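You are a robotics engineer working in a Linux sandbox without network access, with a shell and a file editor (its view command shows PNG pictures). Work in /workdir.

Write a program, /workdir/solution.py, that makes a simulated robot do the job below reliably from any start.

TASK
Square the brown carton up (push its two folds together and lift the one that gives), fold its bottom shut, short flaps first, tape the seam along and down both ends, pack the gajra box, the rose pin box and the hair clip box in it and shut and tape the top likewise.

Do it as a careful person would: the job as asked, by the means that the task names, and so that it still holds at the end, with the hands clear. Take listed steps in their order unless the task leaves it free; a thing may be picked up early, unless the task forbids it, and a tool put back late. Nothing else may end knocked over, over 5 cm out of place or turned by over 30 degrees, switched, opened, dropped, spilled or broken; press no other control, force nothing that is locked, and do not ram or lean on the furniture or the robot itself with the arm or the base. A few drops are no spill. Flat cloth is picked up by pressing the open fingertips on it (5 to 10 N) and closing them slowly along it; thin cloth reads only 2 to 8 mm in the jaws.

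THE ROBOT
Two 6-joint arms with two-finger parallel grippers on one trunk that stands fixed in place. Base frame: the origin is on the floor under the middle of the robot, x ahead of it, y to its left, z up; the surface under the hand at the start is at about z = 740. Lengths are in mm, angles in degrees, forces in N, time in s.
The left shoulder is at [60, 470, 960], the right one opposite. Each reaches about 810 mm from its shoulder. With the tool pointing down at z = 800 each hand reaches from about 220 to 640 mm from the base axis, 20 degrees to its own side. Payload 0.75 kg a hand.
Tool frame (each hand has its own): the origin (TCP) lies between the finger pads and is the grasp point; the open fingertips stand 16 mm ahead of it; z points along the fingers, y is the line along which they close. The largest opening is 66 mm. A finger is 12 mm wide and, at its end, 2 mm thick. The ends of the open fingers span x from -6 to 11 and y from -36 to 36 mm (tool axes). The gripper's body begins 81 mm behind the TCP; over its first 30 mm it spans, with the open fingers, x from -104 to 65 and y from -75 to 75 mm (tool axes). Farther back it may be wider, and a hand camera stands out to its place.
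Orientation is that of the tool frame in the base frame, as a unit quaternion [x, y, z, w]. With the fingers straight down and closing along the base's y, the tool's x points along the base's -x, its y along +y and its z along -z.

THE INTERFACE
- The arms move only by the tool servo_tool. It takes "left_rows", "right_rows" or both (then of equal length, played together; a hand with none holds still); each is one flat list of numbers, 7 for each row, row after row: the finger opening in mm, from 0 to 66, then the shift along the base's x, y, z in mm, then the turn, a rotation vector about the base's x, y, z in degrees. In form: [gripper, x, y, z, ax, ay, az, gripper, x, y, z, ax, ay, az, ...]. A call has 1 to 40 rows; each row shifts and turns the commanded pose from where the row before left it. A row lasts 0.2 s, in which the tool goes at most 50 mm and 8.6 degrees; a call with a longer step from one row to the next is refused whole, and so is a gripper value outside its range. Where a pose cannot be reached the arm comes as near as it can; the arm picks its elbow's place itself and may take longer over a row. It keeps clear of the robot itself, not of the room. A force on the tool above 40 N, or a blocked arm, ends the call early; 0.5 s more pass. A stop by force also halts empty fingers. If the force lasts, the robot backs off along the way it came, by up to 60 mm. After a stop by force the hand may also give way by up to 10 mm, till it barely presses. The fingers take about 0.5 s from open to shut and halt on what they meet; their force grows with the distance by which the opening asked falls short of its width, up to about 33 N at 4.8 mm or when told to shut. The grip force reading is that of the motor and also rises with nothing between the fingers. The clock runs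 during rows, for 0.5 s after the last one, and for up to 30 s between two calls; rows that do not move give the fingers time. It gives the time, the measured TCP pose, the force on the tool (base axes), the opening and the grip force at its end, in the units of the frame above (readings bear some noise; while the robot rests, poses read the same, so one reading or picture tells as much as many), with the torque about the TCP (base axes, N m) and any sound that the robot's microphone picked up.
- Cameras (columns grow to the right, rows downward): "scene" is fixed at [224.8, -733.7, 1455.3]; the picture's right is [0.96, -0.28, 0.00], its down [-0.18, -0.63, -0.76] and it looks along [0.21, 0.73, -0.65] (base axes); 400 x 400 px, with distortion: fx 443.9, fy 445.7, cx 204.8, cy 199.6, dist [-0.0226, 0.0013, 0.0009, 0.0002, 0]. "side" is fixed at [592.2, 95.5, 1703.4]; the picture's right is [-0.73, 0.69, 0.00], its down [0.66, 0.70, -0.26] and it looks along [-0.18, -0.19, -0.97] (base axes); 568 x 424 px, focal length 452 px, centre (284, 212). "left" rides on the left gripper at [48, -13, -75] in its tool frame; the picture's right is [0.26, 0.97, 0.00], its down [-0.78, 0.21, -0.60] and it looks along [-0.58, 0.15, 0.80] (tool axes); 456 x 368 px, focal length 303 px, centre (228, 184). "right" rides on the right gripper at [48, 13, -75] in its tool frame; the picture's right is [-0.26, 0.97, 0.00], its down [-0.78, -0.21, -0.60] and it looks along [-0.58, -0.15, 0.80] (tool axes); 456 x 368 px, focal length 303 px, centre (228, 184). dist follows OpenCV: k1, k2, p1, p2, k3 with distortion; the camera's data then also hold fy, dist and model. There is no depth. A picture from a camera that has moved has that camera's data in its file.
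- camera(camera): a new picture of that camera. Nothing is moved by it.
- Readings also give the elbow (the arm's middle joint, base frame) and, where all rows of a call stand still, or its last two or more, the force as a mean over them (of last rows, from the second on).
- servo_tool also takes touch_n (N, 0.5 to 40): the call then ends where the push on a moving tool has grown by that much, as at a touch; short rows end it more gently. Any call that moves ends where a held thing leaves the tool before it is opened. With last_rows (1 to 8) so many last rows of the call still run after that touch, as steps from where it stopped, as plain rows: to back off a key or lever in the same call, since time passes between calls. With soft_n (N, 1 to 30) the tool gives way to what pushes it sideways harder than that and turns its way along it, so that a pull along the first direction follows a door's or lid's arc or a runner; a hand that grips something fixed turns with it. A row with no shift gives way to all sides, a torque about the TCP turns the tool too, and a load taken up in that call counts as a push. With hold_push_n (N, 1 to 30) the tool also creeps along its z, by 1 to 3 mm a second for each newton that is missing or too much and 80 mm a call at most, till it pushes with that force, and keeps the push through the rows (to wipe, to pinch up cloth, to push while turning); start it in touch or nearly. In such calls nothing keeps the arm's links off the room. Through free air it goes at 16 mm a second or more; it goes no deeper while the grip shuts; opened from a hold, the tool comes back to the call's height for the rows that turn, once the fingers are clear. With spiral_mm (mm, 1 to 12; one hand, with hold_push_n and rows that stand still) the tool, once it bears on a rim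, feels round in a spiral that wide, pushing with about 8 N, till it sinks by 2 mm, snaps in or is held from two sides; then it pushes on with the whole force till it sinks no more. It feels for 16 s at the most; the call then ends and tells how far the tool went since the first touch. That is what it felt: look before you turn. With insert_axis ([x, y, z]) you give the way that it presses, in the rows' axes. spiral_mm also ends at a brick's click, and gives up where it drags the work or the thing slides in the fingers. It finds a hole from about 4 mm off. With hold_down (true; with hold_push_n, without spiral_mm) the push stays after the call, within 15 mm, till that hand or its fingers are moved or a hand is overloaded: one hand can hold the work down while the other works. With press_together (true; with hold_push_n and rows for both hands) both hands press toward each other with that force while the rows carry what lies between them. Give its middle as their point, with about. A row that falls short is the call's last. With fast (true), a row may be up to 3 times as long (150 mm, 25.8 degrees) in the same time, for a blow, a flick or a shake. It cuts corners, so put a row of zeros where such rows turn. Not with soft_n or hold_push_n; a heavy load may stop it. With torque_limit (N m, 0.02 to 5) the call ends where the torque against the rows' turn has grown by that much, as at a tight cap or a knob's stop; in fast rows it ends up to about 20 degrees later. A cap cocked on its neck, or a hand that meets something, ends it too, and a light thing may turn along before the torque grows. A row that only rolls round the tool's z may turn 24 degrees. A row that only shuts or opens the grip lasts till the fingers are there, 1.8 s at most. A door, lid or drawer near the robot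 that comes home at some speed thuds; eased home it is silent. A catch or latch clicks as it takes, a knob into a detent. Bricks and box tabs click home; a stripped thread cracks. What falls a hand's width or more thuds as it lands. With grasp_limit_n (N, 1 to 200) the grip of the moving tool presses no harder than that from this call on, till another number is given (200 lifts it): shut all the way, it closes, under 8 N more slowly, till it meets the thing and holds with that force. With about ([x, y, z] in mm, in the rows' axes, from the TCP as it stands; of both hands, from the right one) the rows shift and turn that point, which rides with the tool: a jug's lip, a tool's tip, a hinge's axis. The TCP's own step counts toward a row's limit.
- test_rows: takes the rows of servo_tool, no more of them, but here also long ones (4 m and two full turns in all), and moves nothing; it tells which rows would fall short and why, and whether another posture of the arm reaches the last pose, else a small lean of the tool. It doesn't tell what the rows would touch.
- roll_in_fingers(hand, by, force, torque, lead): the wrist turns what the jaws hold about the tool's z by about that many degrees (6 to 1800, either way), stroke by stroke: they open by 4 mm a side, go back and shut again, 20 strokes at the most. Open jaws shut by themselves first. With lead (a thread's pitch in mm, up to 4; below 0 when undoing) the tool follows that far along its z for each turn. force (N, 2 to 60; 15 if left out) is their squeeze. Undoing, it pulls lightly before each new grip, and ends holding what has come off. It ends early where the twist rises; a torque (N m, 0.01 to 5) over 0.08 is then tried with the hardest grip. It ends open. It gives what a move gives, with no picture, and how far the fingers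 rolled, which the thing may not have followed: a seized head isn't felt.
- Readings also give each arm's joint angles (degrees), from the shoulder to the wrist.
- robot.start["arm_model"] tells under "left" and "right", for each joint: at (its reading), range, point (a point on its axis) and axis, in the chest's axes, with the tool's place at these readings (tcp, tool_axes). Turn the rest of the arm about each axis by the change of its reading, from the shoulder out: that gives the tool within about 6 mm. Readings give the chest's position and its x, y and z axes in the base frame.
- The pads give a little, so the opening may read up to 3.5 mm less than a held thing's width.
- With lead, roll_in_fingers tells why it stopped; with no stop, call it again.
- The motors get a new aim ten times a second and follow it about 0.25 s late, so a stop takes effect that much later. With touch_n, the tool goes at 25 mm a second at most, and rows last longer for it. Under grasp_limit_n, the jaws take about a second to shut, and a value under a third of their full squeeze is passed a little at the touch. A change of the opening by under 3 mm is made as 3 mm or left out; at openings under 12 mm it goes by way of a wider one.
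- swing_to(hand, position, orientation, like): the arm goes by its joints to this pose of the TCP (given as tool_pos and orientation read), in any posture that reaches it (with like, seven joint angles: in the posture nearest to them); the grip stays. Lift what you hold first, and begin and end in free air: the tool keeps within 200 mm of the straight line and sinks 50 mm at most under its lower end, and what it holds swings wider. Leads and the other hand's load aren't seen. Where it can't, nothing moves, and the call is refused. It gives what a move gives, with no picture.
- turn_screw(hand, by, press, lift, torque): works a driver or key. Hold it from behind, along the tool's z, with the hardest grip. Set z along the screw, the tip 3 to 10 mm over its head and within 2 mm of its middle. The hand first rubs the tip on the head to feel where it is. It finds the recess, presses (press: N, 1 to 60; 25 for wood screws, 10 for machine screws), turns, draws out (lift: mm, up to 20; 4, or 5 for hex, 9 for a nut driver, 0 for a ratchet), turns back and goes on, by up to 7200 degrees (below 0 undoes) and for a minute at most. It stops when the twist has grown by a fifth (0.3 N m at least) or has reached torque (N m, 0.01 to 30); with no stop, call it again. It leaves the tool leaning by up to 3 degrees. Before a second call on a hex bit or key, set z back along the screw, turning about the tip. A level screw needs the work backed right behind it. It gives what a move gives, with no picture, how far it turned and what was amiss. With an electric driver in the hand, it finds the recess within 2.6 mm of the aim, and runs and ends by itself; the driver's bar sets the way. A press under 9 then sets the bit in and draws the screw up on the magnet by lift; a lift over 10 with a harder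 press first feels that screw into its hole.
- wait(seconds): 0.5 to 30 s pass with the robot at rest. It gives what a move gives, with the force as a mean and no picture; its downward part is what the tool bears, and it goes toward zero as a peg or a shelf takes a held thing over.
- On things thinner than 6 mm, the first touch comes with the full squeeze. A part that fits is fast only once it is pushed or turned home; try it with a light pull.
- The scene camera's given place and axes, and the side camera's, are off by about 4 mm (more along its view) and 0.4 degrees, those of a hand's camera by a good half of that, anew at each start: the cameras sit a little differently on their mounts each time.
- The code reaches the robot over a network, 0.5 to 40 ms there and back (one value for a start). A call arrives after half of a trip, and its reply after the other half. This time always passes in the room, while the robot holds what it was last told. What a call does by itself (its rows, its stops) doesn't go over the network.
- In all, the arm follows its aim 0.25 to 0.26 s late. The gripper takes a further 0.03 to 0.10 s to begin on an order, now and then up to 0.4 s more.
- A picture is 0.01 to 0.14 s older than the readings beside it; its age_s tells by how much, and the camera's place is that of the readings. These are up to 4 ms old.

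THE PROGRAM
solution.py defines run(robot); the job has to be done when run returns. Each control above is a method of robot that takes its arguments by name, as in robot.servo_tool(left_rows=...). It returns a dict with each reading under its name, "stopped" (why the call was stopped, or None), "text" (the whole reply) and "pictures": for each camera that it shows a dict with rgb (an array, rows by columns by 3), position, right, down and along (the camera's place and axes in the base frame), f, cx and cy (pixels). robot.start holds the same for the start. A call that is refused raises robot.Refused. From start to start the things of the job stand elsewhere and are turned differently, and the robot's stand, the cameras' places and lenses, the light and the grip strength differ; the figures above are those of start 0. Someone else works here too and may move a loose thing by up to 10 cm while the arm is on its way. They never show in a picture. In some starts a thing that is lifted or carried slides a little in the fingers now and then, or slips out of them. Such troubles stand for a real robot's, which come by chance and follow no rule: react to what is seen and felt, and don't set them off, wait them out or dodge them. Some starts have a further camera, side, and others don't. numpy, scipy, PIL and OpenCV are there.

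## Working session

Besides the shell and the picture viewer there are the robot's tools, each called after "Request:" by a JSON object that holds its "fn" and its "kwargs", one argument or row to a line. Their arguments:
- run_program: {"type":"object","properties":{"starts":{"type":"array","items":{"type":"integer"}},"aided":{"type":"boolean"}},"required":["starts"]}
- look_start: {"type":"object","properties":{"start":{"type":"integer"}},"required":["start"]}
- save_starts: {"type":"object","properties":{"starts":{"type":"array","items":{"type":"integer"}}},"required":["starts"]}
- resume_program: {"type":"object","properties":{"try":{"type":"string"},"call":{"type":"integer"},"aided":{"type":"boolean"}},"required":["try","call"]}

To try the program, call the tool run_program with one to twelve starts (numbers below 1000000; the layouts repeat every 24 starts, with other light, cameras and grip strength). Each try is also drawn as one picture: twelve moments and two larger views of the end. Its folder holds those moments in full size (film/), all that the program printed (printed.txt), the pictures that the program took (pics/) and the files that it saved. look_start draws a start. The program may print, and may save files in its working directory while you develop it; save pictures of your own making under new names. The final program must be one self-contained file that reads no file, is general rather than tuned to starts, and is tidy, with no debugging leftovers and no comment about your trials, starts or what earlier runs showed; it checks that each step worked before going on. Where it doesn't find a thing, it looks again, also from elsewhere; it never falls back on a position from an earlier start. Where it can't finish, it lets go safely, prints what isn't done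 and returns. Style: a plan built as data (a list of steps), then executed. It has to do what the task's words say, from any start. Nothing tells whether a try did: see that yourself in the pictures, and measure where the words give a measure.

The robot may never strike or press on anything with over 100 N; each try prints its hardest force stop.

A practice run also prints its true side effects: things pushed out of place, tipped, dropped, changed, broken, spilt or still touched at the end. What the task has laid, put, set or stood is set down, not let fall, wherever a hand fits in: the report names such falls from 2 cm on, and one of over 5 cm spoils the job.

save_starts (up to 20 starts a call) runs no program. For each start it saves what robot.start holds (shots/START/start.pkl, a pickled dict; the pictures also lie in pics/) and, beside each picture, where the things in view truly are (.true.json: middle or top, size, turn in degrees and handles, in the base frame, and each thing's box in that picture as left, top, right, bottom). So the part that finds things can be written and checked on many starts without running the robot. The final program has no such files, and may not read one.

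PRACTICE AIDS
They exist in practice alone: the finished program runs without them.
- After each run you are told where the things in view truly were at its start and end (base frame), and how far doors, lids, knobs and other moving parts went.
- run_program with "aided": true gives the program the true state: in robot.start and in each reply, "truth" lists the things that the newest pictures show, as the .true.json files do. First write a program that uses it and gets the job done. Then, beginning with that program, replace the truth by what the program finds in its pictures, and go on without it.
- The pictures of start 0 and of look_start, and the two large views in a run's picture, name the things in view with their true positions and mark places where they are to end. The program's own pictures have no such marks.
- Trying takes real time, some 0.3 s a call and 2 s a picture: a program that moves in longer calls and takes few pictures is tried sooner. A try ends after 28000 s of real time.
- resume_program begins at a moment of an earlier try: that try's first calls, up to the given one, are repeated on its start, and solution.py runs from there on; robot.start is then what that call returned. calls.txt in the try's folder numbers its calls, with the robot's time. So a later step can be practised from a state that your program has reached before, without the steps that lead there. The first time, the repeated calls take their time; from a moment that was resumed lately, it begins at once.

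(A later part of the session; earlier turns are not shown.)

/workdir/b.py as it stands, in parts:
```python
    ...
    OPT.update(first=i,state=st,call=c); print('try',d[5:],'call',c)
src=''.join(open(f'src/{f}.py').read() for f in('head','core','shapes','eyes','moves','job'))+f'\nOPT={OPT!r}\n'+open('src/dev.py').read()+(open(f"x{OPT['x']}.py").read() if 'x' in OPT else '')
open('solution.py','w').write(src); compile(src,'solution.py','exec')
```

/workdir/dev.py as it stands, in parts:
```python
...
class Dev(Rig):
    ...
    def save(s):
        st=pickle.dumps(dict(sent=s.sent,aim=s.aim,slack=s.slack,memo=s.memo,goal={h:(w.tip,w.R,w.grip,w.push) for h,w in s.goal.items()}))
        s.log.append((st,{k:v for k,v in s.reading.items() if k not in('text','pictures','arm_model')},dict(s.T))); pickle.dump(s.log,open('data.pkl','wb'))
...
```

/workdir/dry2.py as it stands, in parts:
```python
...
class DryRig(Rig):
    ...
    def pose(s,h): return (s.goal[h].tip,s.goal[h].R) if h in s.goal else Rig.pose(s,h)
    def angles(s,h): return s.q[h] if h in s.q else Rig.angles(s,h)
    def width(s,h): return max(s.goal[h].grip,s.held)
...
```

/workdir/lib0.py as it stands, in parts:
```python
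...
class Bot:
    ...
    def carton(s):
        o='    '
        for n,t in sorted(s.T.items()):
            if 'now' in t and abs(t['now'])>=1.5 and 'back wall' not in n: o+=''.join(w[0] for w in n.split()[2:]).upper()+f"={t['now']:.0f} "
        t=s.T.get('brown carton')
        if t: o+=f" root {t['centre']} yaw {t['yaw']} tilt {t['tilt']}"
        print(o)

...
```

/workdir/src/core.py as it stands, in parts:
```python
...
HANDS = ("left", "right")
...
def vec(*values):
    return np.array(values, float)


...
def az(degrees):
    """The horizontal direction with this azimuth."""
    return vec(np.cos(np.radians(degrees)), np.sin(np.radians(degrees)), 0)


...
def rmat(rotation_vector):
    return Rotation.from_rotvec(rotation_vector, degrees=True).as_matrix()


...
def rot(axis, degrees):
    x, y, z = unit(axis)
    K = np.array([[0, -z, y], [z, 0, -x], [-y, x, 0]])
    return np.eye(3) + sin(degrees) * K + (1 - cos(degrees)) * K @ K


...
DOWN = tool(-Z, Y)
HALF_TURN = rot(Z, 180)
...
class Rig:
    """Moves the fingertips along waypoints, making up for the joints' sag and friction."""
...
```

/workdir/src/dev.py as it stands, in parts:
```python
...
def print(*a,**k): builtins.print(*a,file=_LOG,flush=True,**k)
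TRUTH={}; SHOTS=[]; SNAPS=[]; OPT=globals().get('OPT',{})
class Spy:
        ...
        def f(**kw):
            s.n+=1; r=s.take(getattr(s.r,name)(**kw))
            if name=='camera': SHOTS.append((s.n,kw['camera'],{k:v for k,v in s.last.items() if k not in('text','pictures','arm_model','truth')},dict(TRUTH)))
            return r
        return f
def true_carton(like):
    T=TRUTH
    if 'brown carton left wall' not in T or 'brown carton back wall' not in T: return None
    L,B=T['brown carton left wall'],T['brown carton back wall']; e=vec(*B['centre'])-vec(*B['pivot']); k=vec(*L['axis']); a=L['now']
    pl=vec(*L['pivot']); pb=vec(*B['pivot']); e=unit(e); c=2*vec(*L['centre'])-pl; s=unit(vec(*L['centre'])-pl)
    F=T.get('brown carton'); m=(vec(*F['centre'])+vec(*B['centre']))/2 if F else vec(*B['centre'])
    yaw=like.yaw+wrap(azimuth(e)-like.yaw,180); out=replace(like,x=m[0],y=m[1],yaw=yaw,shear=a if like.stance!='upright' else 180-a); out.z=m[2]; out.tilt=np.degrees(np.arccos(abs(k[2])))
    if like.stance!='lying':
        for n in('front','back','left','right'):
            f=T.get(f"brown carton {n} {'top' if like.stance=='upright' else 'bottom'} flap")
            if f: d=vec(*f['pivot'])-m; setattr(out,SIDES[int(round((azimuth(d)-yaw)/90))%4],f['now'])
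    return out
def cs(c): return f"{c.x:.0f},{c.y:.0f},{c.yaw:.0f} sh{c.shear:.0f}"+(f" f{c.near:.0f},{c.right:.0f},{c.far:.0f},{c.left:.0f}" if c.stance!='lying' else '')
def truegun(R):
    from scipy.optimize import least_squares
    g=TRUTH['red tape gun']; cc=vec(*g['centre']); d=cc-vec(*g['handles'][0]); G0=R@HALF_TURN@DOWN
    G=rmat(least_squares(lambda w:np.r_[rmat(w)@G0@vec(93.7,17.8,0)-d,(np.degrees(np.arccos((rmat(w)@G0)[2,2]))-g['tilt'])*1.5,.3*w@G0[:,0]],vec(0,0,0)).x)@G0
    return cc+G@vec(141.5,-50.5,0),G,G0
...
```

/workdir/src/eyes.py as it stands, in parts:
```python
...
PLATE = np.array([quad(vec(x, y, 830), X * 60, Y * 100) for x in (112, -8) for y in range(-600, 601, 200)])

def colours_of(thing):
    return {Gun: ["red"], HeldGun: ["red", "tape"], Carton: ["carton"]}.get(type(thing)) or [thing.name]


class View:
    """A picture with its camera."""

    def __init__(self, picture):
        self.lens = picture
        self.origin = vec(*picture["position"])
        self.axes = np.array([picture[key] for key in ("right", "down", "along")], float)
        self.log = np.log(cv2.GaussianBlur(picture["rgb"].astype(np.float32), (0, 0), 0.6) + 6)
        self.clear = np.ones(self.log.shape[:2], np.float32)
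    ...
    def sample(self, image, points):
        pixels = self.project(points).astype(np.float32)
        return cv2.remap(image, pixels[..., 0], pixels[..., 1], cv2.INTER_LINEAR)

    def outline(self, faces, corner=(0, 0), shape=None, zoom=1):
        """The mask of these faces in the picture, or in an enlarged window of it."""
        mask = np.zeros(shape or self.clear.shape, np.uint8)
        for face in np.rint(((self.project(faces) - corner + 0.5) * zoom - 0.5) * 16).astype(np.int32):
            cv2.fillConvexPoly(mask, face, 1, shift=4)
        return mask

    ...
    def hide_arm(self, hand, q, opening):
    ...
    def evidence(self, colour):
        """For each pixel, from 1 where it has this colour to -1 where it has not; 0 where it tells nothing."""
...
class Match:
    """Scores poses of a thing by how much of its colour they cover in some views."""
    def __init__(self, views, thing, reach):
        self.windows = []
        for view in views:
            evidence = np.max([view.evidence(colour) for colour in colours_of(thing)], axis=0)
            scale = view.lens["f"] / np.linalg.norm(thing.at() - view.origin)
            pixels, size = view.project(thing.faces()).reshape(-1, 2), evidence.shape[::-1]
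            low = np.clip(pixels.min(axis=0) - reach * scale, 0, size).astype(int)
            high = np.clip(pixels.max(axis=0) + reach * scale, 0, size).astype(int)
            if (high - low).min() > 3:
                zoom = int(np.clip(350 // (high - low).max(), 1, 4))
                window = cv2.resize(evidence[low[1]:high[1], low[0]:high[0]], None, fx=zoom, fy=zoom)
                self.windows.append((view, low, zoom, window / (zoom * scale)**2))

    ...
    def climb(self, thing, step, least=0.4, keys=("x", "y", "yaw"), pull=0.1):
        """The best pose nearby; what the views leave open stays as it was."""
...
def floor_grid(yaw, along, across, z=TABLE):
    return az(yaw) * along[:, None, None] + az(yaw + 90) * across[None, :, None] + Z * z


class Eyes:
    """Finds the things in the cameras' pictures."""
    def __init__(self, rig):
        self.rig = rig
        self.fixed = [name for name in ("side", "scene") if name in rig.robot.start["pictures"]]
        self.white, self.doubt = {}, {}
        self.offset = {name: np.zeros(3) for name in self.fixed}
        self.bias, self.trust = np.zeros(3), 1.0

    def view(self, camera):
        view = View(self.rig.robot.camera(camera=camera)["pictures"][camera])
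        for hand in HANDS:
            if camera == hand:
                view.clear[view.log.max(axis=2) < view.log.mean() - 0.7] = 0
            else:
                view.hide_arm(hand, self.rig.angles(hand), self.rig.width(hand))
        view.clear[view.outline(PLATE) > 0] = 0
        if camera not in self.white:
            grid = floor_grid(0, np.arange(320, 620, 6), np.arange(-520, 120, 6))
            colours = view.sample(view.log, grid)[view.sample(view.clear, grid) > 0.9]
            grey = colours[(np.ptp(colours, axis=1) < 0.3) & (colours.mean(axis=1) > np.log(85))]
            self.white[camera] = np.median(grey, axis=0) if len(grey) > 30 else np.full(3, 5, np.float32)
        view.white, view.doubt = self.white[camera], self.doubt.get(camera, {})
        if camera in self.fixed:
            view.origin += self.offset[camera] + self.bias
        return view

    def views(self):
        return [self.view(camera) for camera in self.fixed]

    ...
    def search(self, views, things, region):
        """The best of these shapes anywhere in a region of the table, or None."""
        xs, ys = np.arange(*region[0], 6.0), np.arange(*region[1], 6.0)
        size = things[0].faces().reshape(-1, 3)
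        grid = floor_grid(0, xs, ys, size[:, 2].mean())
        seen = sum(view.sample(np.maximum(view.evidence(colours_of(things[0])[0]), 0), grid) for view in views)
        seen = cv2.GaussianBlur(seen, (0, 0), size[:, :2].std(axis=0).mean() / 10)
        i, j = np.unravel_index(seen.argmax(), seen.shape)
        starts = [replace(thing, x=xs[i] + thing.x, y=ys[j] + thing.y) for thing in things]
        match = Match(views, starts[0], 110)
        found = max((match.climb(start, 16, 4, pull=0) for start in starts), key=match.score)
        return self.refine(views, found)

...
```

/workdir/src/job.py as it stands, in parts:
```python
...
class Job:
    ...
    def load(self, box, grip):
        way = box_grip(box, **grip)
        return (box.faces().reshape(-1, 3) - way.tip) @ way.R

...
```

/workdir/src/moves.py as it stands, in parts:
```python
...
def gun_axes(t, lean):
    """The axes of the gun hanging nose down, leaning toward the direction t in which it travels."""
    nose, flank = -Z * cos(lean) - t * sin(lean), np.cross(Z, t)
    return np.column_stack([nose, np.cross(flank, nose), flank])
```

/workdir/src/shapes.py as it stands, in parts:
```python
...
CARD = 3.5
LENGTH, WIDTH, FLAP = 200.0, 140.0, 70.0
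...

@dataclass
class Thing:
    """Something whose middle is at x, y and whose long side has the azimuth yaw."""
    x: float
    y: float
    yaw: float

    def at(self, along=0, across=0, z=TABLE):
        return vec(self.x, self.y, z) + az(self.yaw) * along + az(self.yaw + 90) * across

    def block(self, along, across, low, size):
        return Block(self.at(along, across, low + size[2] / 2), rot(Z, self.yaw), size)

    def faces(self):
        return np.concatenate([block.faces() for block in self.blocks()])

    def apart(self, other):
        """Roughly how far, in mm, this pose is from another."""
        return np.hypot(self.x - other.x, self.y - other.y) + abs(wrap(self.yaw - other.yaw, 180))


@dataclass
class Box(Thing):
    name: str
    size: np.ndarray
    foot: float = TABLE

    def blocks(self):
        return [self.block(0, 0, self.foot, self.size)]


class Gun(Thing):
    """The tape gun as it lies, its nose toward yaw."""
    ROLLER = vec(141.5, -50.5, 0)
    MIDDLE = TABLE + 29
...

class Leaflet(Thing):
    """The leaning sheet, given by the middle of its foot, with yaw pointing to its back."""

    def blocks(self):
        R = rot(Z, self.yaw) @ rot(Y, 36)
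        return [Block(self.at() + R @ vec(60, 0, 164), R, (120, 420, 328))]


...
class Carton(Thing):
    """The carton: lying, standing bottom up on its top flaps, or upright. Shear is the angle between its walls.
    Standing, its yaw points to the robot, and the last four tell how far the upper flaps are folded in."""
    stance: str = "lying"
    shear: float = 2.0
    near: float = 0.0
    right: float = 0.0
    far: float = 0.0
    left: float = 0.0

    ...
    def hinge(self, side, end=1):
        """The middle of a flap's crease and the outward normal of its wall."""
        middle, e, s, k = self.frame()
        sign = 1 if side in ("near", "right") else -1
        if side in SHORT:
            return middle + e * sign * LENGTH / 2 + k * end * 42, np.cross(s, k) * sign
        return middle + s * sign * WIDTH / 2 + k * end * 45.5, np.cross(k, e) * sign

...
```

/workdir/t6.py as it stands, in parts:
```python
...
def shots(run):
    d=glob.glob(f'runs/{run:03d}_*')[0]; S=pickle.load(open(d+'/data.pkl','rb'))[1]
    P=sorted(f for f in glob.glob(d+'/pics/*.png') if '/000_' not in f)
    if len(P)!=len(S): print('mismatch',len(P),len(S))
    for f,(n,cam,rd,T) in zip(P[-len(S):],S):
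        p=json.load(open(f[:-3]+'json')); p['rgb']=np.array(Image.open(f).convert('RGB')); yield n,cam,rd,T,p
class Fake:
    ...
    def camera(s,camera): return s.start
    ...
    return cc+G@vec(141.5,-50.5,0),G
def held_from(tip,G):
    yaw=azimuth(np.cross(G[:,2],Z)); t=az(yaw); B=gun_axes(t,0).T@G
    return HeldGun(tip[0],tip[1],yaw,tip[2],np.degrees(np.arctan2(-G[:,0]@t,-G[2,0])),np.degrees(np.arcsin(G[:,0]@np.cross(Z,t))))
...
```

View /workdir/v/a.png

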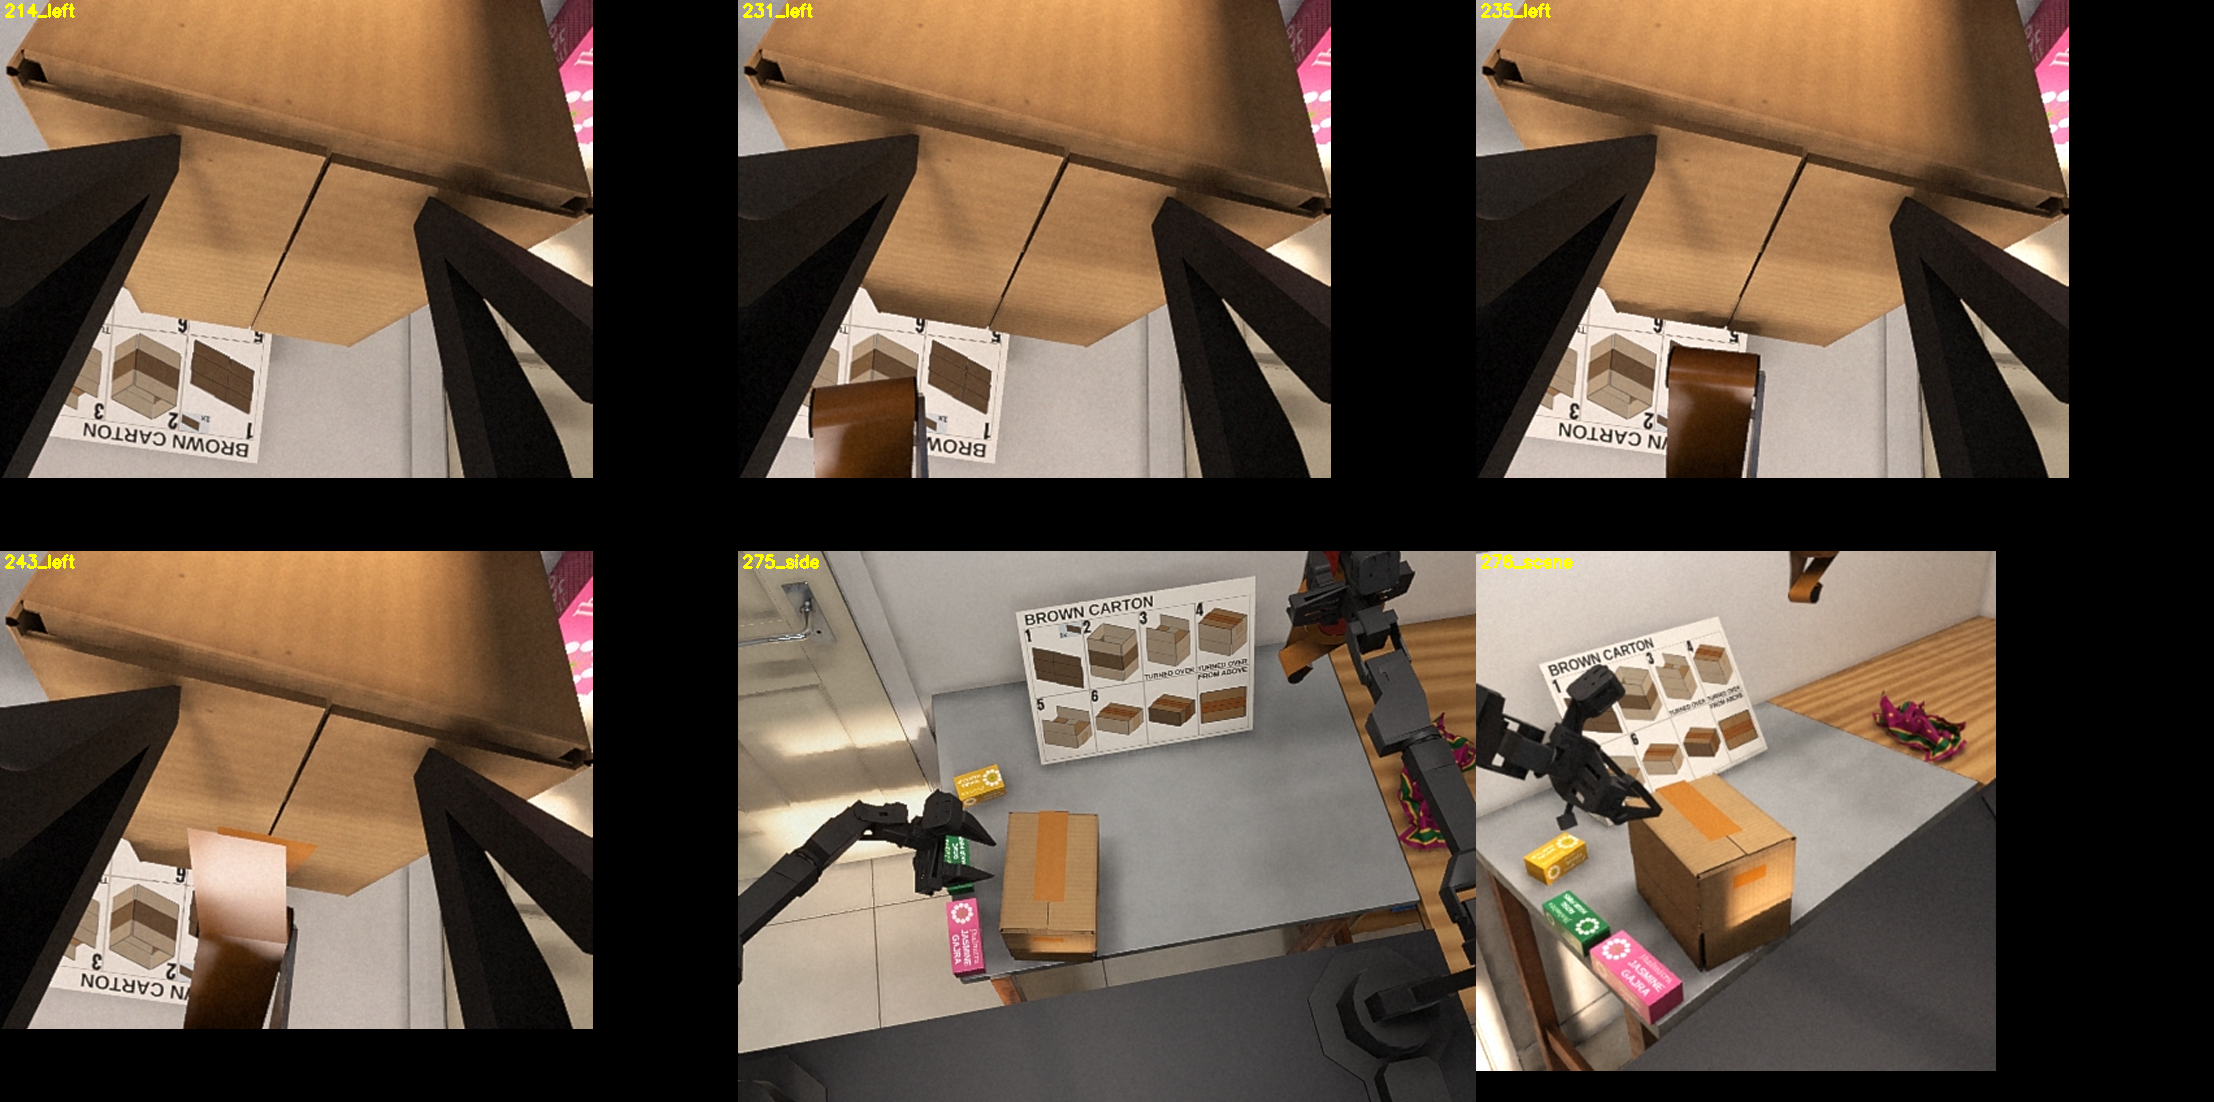

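```bash
cd /workdir; python3 - <<'E'
s=open('src/shapes.py').read()
a=s.index('@dataclass\nclass HeldGun'); b=s.index('class Leaflet')
s=s[:a]+'''@dataclass
class Nose(Thing):
    """The taped nose of the hanging gun, its roller at x, y, z. It travels toward yaw, the handle leans that way,
    and the nose is swung to the left of that."""
    z: float
    lean: float
    swing: float = 0.0

    def axes(self):
        return gun_axes(az(self.yaw), self.lean) @ rot(Y, -self.swing)

    def faces(self):
        rim = np.array([vec(-100, 5, 0)] + [az(a) * 12.5 for a in range(-85, 96, 30)] + [vec(-100, 15, 0)])
        band = np.array([[a + Z * 24.5, b + Z * 24.5, b - Z * 24.5, a - Z * 24.5] for a, b in zip(rim, rim[1:])])
        return self.at(z=self.z) + band @ self.axes().T


@dataclass
class Turned(Thing):
    """Another thing, turned about a point by the rotation vector x, y, yaw."""
    thing: Thing
    pivot: np.ndarray

    def turn(self):
        return rmat([self.x, self.y, self.yaw])

    def at(self):
        return self.thing.at()

    def faces(self):
        return self.pivot + (self.thing.faces() - self.pivot) @ self.turn().T


'''+s[b:]
open('src/shapes.py','w').write(s)
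s=open('src/eyes.py').read()
a=s.index('def colours_of'); b=s.index('class View')
s=s[:a]+'''def colour_of(thing):
    if isinstance(thing, Turned):
        return colour_of(thing.thing)
    return {Gun: "red", Nose: "tape", Carton: "carton"}.get(type(thing)) or thing.name


'''+s[b:]
s=s.replace("evidence = np.max([view.evidence(colour) for colour in colours_of(thing)], axis=0)","evidence = view.evidence(colour_of(thing))")
s=s.replace("view.evidence(colours_of(things[0])[0])","view.evidence(colour_of(things[0]))")
s+='''
    def sight_along(self, carton):
        """A function that finds the gun's nose over the seam, with the camera of the left hand that holds it."""
        empty, pivot = self.view("left"), self.rig.pose("left")[0]
        seen = Turned(0, 0, 0, carton, pivot)
        turn = Match([empty], seen, 100).climb(seen, 4, 0.1, pull=0.5).turn()
        doubt = cv2.dilate(np.uint8(empty.evidence("tape") > 0) | empty.outline(carton.faces()) * 0, np.ones((5, 5))) > 0

        def find(expected):
            view = self.view("left")
            view.origin, view.axes, view.doubt = pivot + (view.origin - pivot) @ turn, view.axes @ turn, {"tape": doubt}
            match = Match([view], expected, 120)
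            left = az(expected.yaw + 90)
            starts = [replace(expected, x=expected.x + d * left[0], y=expected.y + d * left[1], swing=d / 3.3)
                      for d in range(-75, 76, 25)]
            found = max((match.climb(start, 8, 0.4, ("x", "y", "z", "swing"), 0.1) for start in starts), key=match.score)
            self.last = view
            share, area = match.share(found)
            return found if share > 0.7 and area > 500 else None
        return find
'''
open('src/eyes.py','w').write(s)
E
cat > t7.py <<'E'
exec(open('t6.py').read().split("def held_from")[0])
exec('def true_carton'+open('src/dev.py').read().split('def true_carton')[1].split('def cs(')[0])
ims=[]
for run in map(int,sys.argv[1:]):
  SH=list(shots(run)); L=[i for i,s in enumerate(SH) if s[1]=='left']
  if run==75: SH.append(list(shots(76))[2]); L=[len(SH)-1]+L[:3]
  if run==76: L=L[:3]
  b=SH[L[0]]; TRUTH=SH[L[1]-1][3]; C=true_carton(Carton(358,-9,172,'bottom up',90)); C=replace(C,near=90,far=90,left=90,right=90); est=replace(C,x=C.x-5,y=C.y+3,yaw=C.yaw+2.5)
  fk=Fake(b[2],{'left':b[4]}); eyes=Eyes(Rig(fk)); t0=time.time(); find=eyes.sight_along(est); print(time.time()-t0)
  for i in L[1:]:
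    s=SH[i]; fk.start=dict(s[2],pictures={'left':s[4]}); eyes.rig.reading=fk.start; tip,R=eyes.rig.pose('right'); r,G=truegun(s[3],R)
    G0=R@HALF_TURN@DOWN; p=tip+G0@vec(192,-36,28); t=az(est.yaw); exp=Nose(p[0],p[1],est.yaw,p[2],np.degrees(np.arctan2(-G0[:,0]@t,-G0[2,0])))
    t0=time.time(); f=find(exp); rel=lambda p,c:(p-c.at(z=905.5))@rot(Z,c.yaw)
    print(run,'true',rel(r,C),'sw %.0f'%np.degrees(np.arcsin(G[:,0]@np.cross(Z,t))),'exp',rel(p,est),'seen',f and (rel(f.at(z=f.z),est),round(f.swing)),'%.1fs'%(time.time()-t0))
    im=s[4]['rgb'].copy(); v=eyes.last
    for th in(est,f or exp): k=v.outline(th.faces()); im[(k-cv2.erode(k,np.ones((3,3))))>0]=(0,255,0)
    im[v.evidence('tape')==0,2]=150; ims.append(im)
ims+=[ims[0]*0]*(-len(ims)%3); Image.fromarray(np.vstack([np.hstack(ims[i:i+3]) for i in range(0,len(ims),3)])).save('v/a.png')
E
python3 t7.py 75 76
```

```text
0.10872912406921387Traceback (most recent call last):
  File "/workdir/t7.py", line 13, in <module>
    t0=time.time(); f=find(exp); rel=lambda p,c:(p-c.at(z=905.5))@rot(Z,c.yaw)
                      ~~~~^^^^^
  File "<string>", line 239, in find
  File "<string>", line 76, in __init__
  File "<string>", line 66, in evidence
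ValueError: operands could not be broadcast together with shapes (368,456) (400,400) 
```

View /workdir/v/a.png

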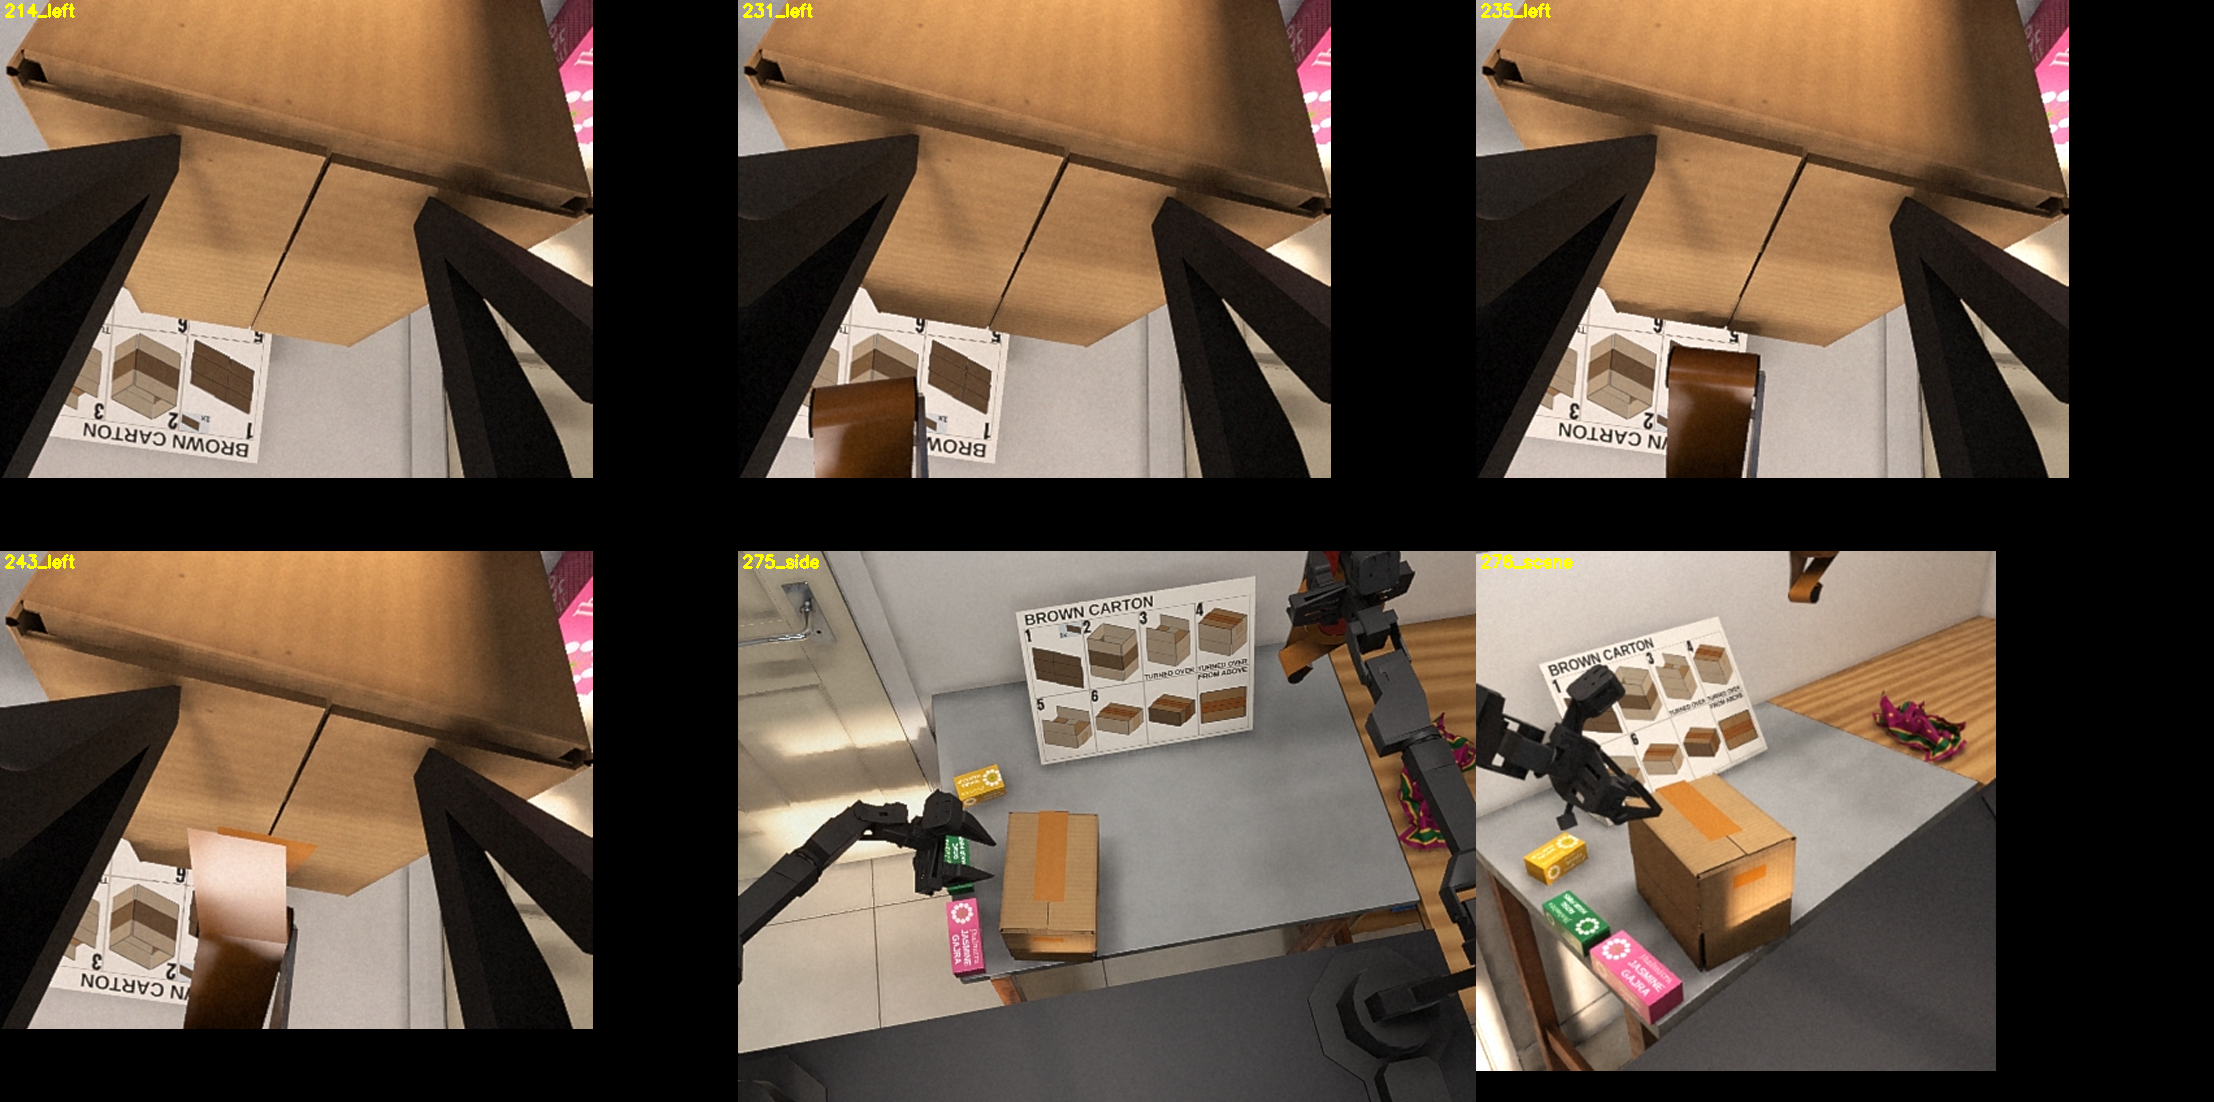

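```bash
cd /workdir; sed -i 's/SH.append(list(shots(76))\[2\])/SH.append([s for s in shots(76) if s[1]=="left"][0])/' t7.py; python3 t7.py 75 76
```

```text
0.14101815223693848
75 true [-72. -18.  53.] sw -4 exp [-69.  14.  59.] seen (array([-92., -32.,  51.]), -4) 0.2s
75 true [-65. -27.  27.] sw -8 exp [-65.   5.  33.] seen (array([-117.,  -54.,   17.]), -15) 0.2s
75 true [-110.  -55.   31.] sw -15 exp [-114.  -26.   43.] seen (array([-127.,  -78.,   27.]), -15) 0.3s
0.10881733894348145
76 true [-70.  56.  55.] sw 18 exp [-68.  17.  48.] seen (array([-99.,  47.,  55.]), 17) 0.2s
76 true [-70.   3.  30.] sw 1 exp [-60. -35.  37.] seen (array([-106.,  -13.,   24.]), 7) 0.2s
```

View /workdir/v/a.png

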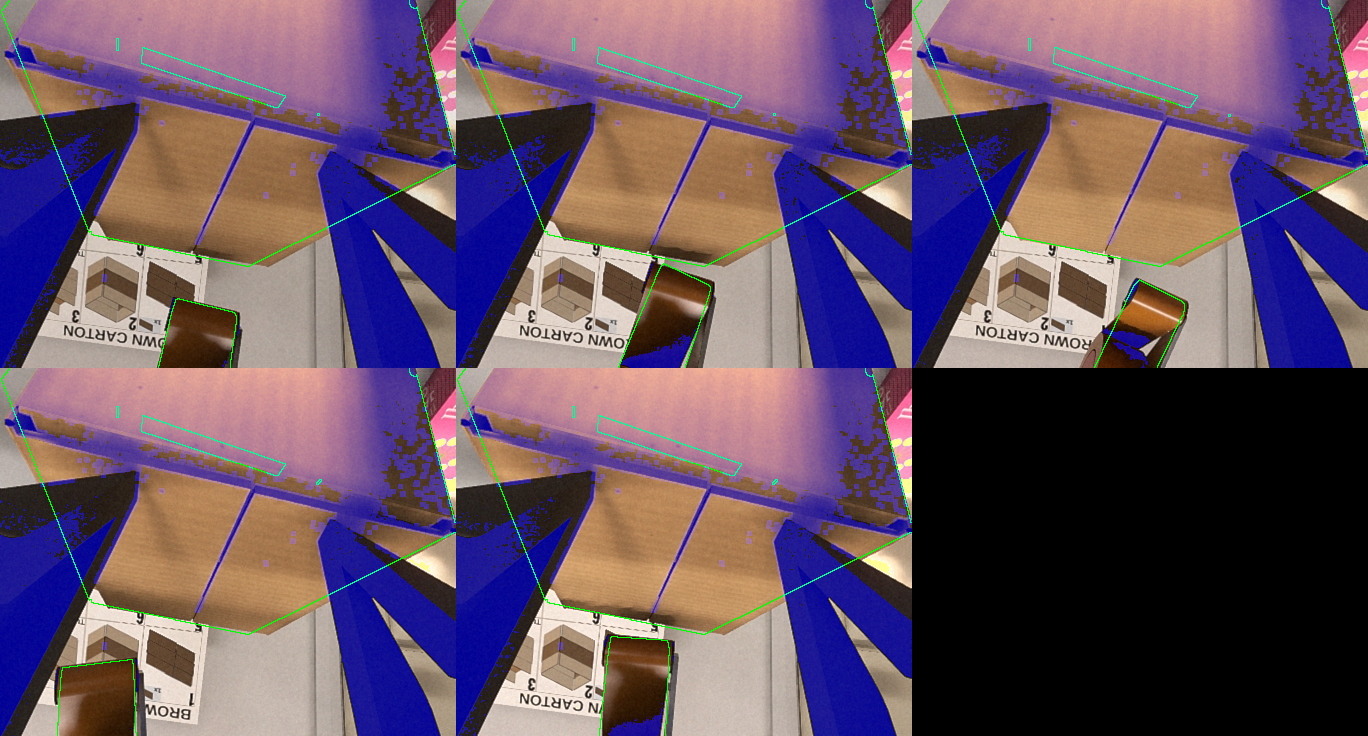

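```bash
cd /workdir; python3 - <<'E'
s=open('src/shapes.py').read()
s=s.replace('''    """The taped nose of the hanging gun, its roller at x, y, z. It travels toward yaw, the handle leans that way,
    and the nose is swung to the left of that."""
    z: float
    lean: float
    swing: float = 0.0
''','''    """The taped nose of the hanging gun. It travels toward yaw and the handle leans that way. The roller lies aside
    to the left of x, y, z, and the nose is swung to the left."""
    z: float
    lean: float
    aside: float = 0.0
    swing: float = 0.0
''')
s=s.replace("return self.at(z=self.z) + band @ self.axes().T","return self.at(0, self.aside, self.z) + band @ self.axes().T")
s=s.replace("a + Z * 24.5, b + Z * 24.5, b - Z * 24.5, a - Z * 24.5","a + Z * 24, b + Z * 24, b - Z * 24, a - Z * 24")
a=s.index('    def at(self):\n        return self.thing.at()'); s=s.replace('    def at(self):\n        return self.thing.at()\n\n','')
open('src/shapes.py','w').write(s)
s=open('src/eyes.py').read()
s=s.replace('''    if isinstance(thing, Turned):
        return colour_of(thing.thing)
''','')
a=s.index('    def sight_along')
s=s[:a]+'''    def sight_along(self, carton):
        """Lines the camera of the left hand, which holds the carton's near end, up with the far end.
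        Returns a function that finds the gun's nose over the seam in that camera."""
        empty = self.view("left")
        far = carton.at(-LENGTH / 2, 0, carton.hinge("left")[0][2])
        match = Match([empty], Box(*far[:2], carton.yaw, "carton", vec(10, WIDTH, CARD), far[2]), 70)
        turn = match.climb(Turned(0, 0, 0, carton, empty.origin), 4, 0.1, pull=1).turn()
        doubt = cv2.dilate(np.uint8(empty.evidence("tape") > 0), np.ones((5, 5))) > 0

        def find(nose):
            view = self.last = self.view("left")
            view.axes, view.doubt = view.axes @ turn, {"tape": doubt}
            match = Match([view], nose, 130)
            found = max((match.climb(replace(nose, aside=aside, swing=aside / 3.3), 8, keys=("aside", "z", "swing"))
                         for aside in range(-75, 76, 25)), key=match.score)
            share, area = match.share(found)
            return found if share > 0.7 and area > 500 else None
        return find
'''
a=s.index('    def view(self, camera):'); b=s.index('    def views(self)')
s=s[:a]+'''    def view(self, camera, picture=None):
        view = View(picture or self.rig.robot.camera(camera=camera)["pictures"][camera])
        for hand in HANDS:
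            if camera != hand:
                view.hide_arm(hand, self.rig.angles(hand), self.rig.width(hand))
        view.clear[view.outline(PLATE) > 0] = 0
        if camera not in self.white:
            grid = floor_grid(0, np.arange(260, 620, 6), np.arange(-520, 160, 6))
            colours = view.sample(view.log, grid)[view.sample(view.clear, grid) > 0.9]
            grey = colours[(np.ptp(colours, axis=1) < 0.3) & (colours.mean(axis=1) > np.log(85))]
            self.white[camera] = np.median(grey, axis=0) if len(grey) > 30 else np.full(3, 5, np.float32)
        view.white, view.doubt = self.white[camera], self.doubt.get(camera, {})
        if camera in self.fixed:
            view.origin += self.offset[camera] + self.bias
        else:
            brightest, grey = view.log.max(axis=2), np.ptp(view.log - view.white, axis=2) < 0.45
            view.clear[brightest < view.log.mean() - np.where(grey, 0.3, 0.8)] = 0
        return view

'''+s[b:]
s=s.replace('''        self.bias, self.trust = np.zeros(3), 1.0
''','''        self.bias, self.trust = np.zeros(3), 1.0
        for hand in HANDS:
            self.view(hand, rig.robot.start["pictures"].get(hand))
''')
open('src/eyes.py','w').write(s)
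s=open('t7.py').read()
s=s.replace("rel(f.at(z=f.z),est)","rel(f.at(0,f.aside,f.z),est)").replace("fk=Fake(b[2],{'left':b[4]});","fk=Fake(b[2],pickle.load(open('shots/1/start.pkl','rb'))['pictures']); fk.start=pickle.load(open('shots/1/start.pkl','rb'));").replace("t0=time.time(); find=","fk.start=dict(b[2],pictures={'left':b[4]}); eyes.rig.reading=fk.start; print(eyes.white['left']*100); t0=time.time(); find=")
open('t7.py','w').write(s)
E
python3 t7.py 75 76
```

```text
[503. 497. 492.]
0.13030695915222168
75 true [-72. -18.  53.] sw -4 exp [-69.  14.  59.] seen (array([-69., -15.,  54.]), -3) 0.2s
75 true [-65. -27.  27.] sw -8 exp [-65.   5.  33.] seen (array([-65., -24.,  29.]), -7) 0.2s
75 true [-110.  -55.   31.] sw -15 exp [-114.  -26.   43.] seen (array([-114.,  -53.,   32.]), -17) 0.2s
[503. 497. 492.]
0.11428070068359375
76 true [-70.  56.  55.] sw 18 exp [-68.  17.  48.] seen (array([-68.,  57.,  58.]), 17) 0.2s
76 true [-70.   3.  30.] sw 1 exp [-60. -35.  37.] seen (array([-60.,   5.,  34.]), 4) 0.2s
```

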